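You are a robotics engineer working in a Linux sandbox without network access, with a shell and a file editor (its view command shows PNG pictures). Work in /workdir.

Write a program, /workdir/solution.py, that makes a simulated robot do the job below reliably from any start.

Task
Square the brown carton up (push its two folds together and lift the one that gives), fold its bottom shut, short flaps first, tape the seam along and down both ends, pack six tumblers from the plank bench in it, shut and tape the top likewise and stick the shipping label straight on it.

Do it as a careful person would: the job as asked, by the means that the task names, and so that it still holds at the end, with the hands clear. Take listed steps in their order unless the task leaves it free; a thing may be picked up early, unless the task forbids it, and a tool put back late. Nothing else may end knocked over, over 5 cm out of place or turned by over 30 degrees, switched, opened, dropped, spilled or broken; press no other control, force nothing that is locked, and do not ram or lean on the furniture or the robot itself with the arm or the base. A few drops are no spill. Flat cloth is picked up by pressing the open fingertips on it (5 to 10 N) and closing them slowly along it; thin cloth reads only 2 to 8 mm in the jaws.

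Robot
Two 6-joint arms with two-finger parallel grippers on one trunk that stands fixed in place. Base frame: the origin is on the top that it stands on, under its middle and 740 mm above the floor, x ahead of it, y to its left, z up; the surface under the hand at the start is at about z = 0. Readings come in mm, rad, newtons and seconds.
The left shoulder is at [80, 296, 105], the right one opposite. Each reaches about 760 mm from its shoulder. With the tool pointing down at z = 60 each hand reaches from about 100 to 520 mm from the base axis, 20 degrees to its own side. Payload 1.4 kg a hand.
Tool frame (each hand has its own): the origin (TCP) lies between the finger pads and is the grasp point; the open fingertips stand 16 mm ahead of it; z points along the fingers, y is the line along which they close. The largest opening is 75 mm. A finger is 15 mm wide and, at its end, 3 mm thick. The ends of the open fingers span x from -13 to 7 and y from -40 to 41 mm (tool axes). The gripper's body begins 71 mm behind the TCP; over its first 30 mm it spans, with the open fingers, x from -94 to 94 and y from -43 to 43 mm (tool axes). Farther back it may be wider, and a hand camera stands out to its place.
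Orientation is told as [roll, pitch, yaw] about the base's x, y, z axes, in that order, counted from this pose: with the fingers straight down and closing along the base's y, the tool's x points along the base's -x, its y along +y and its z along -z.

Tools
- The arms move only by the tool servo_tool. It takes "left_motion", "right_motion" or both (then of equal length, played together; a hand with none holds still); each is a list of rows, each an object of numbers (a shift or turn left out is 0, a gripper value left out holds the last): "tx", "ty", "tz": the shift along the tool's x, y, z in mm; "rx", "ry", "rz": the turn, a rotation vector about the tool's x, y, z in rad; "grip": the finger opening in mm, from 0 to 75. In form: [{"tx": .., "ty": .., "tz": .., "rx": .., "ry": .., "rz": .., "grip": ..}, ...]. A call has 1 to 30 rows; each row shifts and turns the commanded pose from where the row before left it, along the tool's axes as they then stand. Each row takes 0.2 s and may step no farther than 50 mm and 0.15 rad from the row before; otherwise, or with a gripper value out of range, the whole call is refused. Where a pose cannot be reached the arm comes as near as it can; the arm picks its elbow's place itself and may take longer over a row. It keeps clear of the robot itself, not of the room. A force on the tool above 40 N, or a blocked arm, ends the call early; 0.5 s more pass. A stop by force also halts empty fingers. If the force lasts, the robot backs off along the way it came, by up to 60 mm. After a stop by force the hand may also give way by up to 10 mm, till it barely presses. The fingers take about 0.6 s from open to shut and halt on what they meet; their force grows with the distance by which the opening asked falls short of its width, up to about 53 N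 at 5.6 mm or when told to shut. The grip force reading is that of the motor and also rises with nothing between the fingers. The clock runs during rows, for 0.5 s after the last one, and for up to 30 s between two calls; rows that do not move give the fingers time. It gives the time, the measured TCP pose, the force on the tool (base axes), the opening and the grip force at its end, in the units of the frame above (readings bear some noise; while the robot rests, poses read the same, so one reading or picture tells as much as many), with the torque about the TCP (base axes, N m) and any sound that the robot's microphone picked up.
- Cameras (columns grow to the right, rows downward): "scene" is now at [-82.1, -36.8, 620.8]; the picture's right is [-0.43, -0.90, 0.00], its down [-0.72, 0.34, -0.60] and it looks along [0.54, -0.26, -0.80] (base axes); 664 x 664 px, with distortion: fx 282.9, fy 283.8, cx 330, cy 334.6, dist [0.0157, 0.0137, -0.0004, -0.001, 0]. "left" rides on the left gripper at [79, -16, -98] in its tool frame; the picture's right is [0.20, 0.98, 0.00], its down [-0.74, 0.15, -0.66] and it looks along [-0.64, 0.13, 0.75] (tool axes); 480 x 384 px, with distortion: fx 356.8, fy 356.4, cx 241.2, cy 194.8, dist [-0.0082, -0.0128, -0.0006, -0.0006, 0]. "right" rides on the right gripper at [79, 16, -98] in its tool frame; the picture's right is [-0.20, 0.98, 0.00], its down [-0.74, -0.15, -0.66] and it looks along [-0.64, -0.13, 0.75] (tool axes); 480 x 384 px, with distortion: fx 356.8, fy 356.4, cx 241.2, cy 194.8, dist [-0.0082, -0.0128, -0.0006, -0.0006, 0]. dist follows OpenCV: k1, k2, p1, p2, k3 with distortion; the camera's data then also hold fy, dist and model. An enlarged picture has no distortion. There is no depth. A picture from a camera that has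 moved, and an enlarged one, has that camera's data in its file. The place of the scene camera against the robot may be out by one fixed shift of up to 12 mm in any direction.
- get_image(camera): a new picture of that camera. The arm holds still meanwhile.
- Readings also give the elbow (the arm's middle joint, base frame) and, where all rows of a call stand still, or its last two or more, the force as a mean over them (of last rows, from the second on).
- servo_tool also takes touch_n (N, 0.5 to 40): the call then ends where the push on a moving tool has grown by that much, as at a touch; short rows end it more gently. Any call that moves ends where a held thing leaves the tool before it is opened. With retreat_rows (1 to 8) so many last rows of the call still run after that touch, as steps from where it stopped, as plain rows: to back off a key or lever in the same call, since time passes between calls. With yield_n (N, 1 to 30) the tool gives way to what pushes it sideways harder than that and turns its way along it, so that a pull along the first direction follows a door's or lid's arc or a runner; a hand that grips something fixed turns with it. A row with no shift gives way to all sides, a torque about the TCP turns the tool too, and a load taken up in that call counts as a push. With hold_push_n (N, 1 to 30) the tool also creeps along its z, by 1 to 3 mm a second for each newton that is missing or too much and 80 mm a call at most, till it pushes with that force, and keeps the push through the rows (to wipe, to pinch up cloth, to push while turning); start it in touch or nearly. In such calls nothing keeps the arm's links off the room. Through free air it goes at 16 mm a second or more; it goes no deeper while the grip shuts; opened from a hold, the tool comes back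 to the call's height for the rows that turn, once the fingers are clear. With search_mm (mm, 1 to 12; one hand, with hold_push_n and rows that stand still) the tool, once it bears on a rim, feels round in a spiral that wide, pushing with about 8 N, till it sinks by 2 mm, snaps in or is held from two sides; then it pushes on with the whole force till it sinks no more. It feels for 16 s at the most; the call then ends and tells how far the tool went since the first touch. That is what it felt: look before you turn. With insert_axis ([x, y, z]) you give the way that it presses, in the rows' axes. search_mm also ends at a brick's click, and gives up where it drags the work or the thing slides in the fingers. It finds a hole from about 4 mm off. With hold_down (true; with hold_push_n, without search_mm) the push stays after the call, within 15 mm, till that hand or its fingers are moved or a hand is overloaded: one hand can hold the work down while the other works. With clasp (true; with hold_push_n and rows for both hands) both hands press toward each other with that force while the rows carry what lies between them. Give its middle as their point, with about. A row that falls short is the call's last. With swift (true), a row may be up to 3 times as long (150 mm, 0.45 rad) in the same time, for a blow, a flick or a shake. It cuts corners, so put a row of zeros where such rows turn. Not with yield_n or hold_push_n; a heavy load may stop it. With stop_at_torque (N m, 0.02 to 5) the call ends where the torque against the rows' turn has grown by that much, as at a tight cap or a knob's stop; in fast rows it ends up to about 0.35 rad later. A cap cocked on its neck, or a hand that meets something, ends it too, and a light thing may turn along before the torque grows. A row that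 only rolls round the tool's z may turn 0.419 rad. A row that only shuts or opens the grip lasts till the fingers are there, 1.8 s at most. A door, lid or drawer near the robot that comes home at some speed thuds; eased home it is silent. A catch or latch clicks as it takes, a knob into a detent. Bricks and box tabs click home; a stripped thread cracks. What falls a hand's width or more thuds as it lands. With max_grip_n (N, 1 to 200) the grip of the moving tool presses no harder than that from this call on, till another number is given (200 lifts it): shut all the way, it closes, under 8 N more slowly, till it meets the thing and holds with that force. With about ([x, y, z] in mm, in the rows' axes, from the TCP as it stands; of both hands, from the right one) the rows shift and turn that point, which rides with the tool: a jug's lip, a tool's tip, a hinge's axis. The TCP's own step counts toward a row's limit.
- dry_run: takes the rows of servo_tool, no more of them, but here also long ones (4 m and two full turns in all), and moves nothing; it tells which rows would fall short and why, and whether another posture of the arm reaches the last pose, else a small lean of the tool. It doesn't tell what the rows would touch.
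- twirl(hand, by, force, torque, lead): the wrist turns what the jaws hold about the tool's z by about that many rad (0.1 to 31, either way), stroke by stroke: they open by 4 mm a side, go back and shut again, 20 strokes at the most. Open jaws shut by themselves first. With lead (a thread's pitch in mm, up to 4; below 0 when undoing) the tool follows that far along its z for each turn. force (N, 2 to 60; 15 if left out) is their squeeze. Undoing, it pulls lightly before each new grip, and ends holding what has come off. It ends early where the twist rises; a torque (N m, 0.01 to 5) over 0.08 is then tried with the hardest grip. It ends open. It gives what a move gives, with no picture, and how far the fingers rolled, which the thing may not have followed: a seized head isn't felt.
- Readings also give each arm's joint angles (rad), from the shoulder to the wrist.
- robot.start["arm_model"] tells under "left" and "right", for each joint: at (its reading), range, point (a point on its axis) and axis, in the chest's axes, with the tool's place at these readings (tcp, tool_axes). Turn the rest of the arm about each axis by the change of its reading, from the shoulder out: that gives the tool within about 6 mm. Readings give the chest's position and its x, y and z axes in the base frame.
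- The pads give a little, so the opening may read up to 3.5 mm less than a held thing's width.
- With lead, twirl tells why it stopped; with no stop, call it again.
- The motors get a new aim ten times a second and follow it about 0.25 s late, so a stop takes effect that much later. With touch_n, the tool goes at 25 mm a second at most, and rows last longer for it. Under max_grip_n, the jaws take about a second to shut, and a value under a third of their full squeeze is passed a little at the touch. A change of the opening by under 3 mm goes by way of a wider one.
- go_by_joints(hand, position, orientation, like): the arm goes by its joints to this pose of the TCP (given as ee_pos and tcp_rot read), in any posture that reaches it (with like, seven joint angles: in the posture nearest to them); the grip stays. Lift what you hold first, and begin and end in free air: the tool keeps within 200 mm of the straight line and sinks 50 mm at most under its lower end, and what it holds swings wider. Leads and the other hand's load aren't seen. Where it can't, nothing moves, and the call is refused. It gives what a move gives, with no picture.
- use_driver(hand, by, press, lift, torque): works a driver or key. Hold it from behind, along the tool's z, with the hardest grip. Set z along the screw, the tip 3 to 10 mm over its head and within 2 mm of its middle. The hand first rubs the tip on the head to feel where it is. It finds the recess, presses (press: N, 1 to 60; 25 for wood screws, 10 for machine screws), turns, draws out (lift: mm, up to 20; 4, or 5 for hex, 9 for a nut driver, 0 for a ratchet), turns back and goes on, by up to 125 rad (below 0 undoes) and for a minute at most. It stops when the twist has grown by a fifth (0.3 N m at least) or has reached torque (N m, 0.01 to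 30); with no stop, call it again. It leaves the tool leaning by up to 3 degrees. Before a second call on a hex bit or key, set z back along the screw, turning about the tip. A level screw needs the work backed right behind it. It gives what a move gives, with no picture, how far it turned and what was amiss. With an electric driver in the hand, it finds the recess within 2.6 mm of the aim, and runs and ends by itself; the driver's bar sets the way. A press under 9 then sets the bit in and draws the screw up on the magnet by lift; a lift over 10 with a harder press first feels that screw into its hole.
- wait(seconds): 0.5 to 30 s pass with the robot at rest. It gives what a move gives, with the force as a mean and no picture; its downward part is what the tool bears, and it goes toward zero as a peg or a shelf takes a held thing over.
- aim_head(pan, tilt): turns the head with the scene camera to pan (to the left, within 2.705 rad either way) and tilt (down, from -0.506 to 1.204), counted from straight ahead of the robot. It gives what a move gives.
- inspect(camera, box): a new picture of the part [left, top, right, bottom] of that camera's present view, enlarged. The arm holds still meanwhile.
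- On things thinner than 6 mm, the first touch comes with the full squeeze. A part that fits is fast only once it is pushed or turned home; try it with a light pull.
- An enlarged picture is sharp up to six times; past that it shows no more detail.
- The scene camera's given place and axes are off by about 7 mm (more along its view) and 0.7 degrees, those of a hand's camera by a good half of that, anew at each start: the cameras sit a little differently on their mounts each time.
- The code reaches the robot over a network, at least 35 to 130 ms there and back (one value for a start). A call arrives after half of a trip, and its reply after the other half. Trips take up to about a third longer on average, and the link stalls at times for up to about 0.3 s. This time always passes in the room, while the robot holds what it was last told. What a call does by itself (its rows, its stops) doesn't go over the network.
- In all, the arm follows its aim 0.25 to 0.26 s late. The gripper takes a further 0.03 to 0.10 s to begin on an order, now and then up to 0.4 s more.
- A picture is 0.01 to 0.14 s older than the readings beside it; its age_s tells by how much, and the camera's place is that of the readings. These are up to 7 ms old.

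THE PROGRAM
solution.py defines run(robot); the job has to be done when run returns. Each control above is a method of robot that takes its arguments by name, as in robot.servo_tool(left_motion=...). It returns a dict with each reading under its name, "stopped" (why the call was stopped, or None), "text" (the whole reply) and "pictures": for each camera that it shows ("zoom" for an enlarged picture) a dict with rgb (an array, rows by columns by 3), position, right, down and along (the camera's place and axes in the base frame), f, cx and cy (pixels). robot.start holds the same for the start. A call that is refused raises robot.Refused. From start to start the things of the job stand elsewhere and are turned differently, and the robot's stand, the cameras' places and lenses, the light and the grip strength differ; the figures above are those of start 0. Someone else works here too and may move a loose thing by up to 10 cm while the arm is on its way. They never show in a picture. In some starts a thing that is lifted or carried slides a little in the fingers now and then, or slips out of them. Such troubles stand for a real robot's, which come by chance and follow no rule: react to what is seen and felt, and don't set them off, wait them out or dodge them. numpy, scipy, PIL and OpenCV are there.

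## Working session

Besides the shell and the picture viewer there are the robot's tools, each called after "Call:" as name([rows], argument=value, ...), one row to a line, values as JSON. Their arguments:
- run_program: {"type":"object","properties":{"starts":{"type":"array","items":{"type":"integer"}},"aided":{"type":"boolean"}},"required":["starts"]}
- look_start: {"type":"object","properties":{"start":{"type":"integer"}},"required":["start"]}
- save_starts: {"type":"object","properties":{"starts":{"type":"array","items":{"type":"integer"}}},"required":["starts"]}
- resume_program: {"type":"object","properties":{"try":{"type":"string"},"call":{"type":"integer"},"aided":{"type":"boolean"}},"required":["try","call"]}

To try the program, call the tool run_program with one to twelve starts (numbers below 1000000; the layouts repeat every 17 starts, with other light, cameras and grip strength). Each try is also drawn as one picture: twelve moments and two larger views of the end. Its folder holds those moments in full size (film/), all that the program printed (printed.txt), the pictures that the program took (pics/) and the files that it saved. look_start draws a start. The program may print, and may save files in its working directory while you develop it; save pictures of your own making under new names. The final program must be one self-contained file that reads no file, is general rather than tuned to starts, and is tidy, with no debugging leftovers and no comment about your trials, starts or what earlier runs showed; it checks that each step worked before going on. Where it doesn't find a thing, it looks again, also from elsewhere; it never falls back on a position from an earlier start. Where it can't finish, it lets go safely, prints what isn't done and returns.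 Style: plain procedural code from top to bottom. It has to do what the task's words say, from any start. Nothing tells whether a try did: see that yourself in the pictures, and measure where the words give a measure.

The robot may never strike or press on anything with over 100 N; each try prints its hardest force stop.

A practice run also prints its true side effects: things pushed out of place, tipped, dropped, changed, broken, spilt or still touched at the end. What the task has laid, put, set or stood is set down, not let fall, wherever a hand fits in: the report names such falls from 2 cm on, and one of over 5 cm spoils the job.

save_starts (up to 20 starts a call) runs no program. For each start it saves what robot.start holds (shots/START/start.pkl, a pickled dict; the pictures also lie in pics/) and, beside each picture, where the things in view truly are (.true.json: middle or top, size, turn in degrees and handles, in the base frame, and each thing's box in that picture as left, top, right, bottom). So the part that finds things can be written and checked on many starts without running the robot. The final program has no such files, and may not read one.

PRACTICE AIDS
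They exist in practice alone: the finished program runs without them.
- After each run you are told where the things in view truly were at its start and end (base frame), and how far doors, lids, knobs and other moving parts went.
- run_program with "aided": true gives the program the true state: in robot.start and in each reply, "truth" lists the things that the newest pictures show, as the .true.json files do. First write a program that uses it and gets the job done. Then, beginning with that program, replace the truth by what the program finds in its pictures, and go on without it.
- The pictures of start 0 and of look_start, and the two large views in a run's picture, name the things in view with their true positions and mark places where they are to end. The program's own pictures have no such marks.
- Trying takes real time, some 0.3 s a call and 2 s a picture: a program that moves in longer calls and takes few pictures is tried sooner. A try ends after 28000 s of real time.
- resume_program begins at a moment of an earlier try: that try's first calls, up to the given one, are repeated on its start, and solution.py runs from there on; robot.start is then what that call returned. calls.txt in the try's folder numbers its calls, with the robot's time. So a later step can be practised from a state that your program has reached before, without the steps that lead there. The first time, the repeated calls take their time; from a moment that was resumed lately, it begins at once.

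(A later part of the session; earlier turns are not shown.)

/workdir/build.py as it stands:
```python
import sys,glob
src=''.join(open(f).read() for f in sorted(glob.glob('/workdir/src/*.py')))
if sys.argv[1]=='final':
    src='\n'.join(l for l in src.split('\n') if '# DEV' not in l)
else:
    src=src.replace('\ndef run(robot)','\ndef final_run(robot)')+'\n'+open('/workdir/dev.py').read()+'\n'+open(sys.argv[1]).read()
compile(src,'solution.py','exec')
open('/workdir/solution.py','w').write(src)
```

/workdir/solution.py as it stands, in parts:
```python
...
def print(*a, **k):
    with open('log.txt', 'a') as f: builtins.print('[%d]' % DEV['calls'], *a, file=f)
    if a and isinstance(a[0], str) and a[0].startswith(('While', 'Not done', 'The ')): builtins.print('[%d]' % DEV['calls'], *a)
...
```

```bash
cd /workdir; python3 build.py final; cmp solution.py runs/110_start218/solution.py && echo "final restored"; d=$(ls -d runs/111* | tail -1); echo $d; grep -v "\] flap \|roll" $d/log.txt | cut -c1-160 | head -60
```

```text
final restored
runs/111_start203
[676]    carton [192. -35.] 10.5 [0.77 0.8  2.5 ]
[676]        C=([177,38,47.0],10,90) Ft=1 I=([189,-32,8.0],10,None) Kt=9 Lt=-1 Rt=0
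[682]    spread [  1.  68. 143.] [  1. -72. 145.]
[683]        C=([177,38,47.0],10,90) Fb=90 Ft=-14 I=([189,-32,8.0],10,None) K=93 Kb=90 Kt=-14 Lt=-1 Rt=0
[686]    carton [190. -33.] 11.4 [0.84 0.84 0.  ]
[686]        C=([177,38,47.0],10,90) Ft=-1 I=([189,-32,8.0],10,None) Kt=-2 Lt=-1 Rt=0
[686]    tight way right 2 0 [59, 0]
[688] confirm 0.84 0.84 0
[705]        C=([175,42,47.0],11,90) Fb=90 Ft=-1 I=([188,-28,8.0],11,None) L=87 Lt=-1 R=87 Rb=90 Rt=113
[719]        C=([174,42,47.0],11,90) Ft=-1 I=([188,-28,8.0],11,None) K=93 Kt=-2 L=87 Lb=90 Lt=110 Rt=67
[721]    carton [191. -31.] 12.6 [0.82 0.59 0.85 0.  ]
[721]        C=([173,41,47.0],11,90) Ft=-1 I=([188,-29,8.0],11,None) Kt=-2 L=87 Lb=90 Lt=65 R=87 Rt=67
[721] flaps [89, 80, 0, 0]
[721] MARK fold_top_short_flaps clock 1357.7 real 922 cpu 5
[721] flaps [66, 66, 8, 2]
[721]    tight way right 5 2 [0, 2]
[726]        C=([173,41,47.0],11,90) Fb=90 Ft=-1 I=([188,-29,8.0],11,None) Kt=-2 L=87 Lb=90 Lt=101 Rt=81
[732]        C=([173,41,47.0],11,90) Fb=90 Ft=-1 I=([188,-29,8.0],11,None) K=93 Kt=-2 L=87 Lt=97 Rt=94
[732]    tight way right -3 -1 [2, 27]
[736]        C=([173,41,47.0],11,90) Fb=90 Ft=-1 I=([188,-29,8.0],11,None) K=93 Kt=16 L=87 Lt=96 Rt=94
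[738]        C=([173,42,47.0],11,90) Fb=90 Ft=-1 I=([188,-29,8.0],11,None) K=93 Kt=33 L=87 Lt=96 Rt=94
[740]        C=([173,42,47.0],11,90) Ft=-1 I=([188,-29,8.0],11,None) K=93 Kb=90 Kt=33 L=87 Lt=81 Rt=88
[744]        C=([173,43,48.0],12,90) Ft=-1 I=([187,-27,8.0],12,None) K=93 Kb=90 Kt=83 L=87 Lt=89 Rt=90
[748]        C=([174,42,48.0],11,90) Ft=20 I=([188,-28,8.0],11,None) K=93 Kb=90 Kt=90 L=87 Lt=90 Rt=90
[750]        C=([174,42,48.0],11,90) Ft=41 I=([188,-28,8.0],11,None) K=93 Kb=90 Kt=90 L=87 Lt=90 Rt=90
[755]        C=([174,42,47.0],11,90) Fb=90 Ft=90 I=([188,-28,8.0],11,None) K=93 Kb=90 Kt=90 Lt=90 Rt=90
[758]        C=([174,42,47.0],11,90) Fb=90 Ft=52 I=([188,-28,8.0],11,None) K=93 Kt=53 L=87 Lt=89 Rt=89
[760]    carton [190. -30.] 11.9 [0.8  0.42 0.84 2.5 ]
[760]        C=([174,42,47.0],11,90) Ft=52 I=([188,-28,8.0],11,None) Kt=53
[760] flaps [87, 87, 56, 53]
[760] MARK fold_top clock 1416.6 real 984 cpu 9
[760] flaps [87, 87, 56, 53]
[760] carry 11 2 lift 8 margin 14
[762] confirm 0.82 0.81 0
[766]    carton [188. -40.] 10.5 [0.82 0.83 2.5 ]
[766]        C=([174,32,47.0],10,90) Fb=90 Ft=52 I=([186,-39,8.0],10,None) K=93 Kb=90 Kt=53 Lt=89 Rt=89
[769] gun [ 405.37 -565.6 ] 55.0 1 0.96 [ 442. -482.] []
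[769] gun goal [ 405.37 -565.6 ] 54.96392828393967
[771] confirm gun 1.0 [ 5.4 -0.   0. ] 0.0
[777]    STOP ['stopped in row 2 (right hand): the held thing left the tool; the commanded pose is now the measured one']
[777] While taping the top: a move ended early: stopped in row 2 (right hand): the held thing left the tool; the commanded pose is now the measured one
[777]  ['tape_top', 'tape_shut', 'tape_seam', 'hold_flaps_shut', 'travel', 'play']
[777] MARK trouble1 clock 1449.3 real 1008 cpu 10
[779]        C=([174,32,47.0],10,90)
[785]    carton [188. -40.] 10.3 [0.8  0.84 2.5 ]
[785]        C=([174,32,47.0],10,90) Kt=53
[789] gun [ 426.54 -601.32] 60.9 1 0.98 [ 455. -514.] []
[789] flaps [87, 87, 56, 53]
[791] gun [ 426.96 -600.77] 60.6 1 0.87 [ 455. -514.] []
[791] gun goal [ 426.96 -600.77] 60.62789686875577
[793] confirm gun 1.0 [5.4 1.1 0. ] 0.3
[800] confirm 0.84 0.85 1
[801]    palm at [-43.  -14.    4.5]
[802]    palm at [-42.  -12.   -2.5]
[803]    carton [189. -37.] 9.6 [0.88 2.5 ]
[803]        C=([175,34,47.0],9,90) Fb=90 Ft=89 K=93 Kb=90 Kt=90 L=87 Lb=90 Lt=90 R=87 Rb=90 Rt=90
[805] gun along, sideways 5.0 -20.8 0.48
[816]        C=([175,34,47.0],9,90) Fb=90 Ft=90 K=93 Kb=90 Kt=90 L=87 Lt=90 R=87 Rb=90 Rt=90
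[829]        C=([175,34,47.0],9,90) Fb=90 Ft=90 K=93 Kb=90 Kt=90 L=87 Lt=90 R=87 Rb=90 Rt=90
[831]    HEARD snap
```

```bash
cd /workdir; cmp solution.py runs/110_start207/solution.py && echo identical; python3 lint.py; grep -n "^import\|^from" solution.py; grep -nE "DEV|open\(|pickle|truth|snap\(|imwrite|time\.sleep" solution.py; grep -n "print(" solution.py; grep -n "#" solution.py | grep -iE "trial|start [0-9]|run [0-9]|earlier" ; python3 -c "import solution; print(solution.run)"
```

```text
identical
long lines 0 False
1:import itertools
3:import numpy as np
4:import cv2
5:from scipy.ndimage import gaussian_filter1d, map_coordinates
6:from scipy.optimize import least_squares
7:from scipy.spatial import ConvexHull
8:from scipy.spatial.distance import cdist
9:from scipy.spatial.transform import Rotation
342:            print('the %s arm keeps its aim: %s' % (hand, refusal))
3022:        print('The tape gun lies a little short of its old place.')
3053:        print('The label is not quite straight.')
3134:            print('While %s: %s' % (words, trouble))
3146:                print('The hands are not clear: %s' % trouble)
3151:    print('Not done: %s.' % ', '.join(undone) if undone else 'The carton is packed, taped and labelled.')
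<function run at 0x7fd6c3b51580>
```

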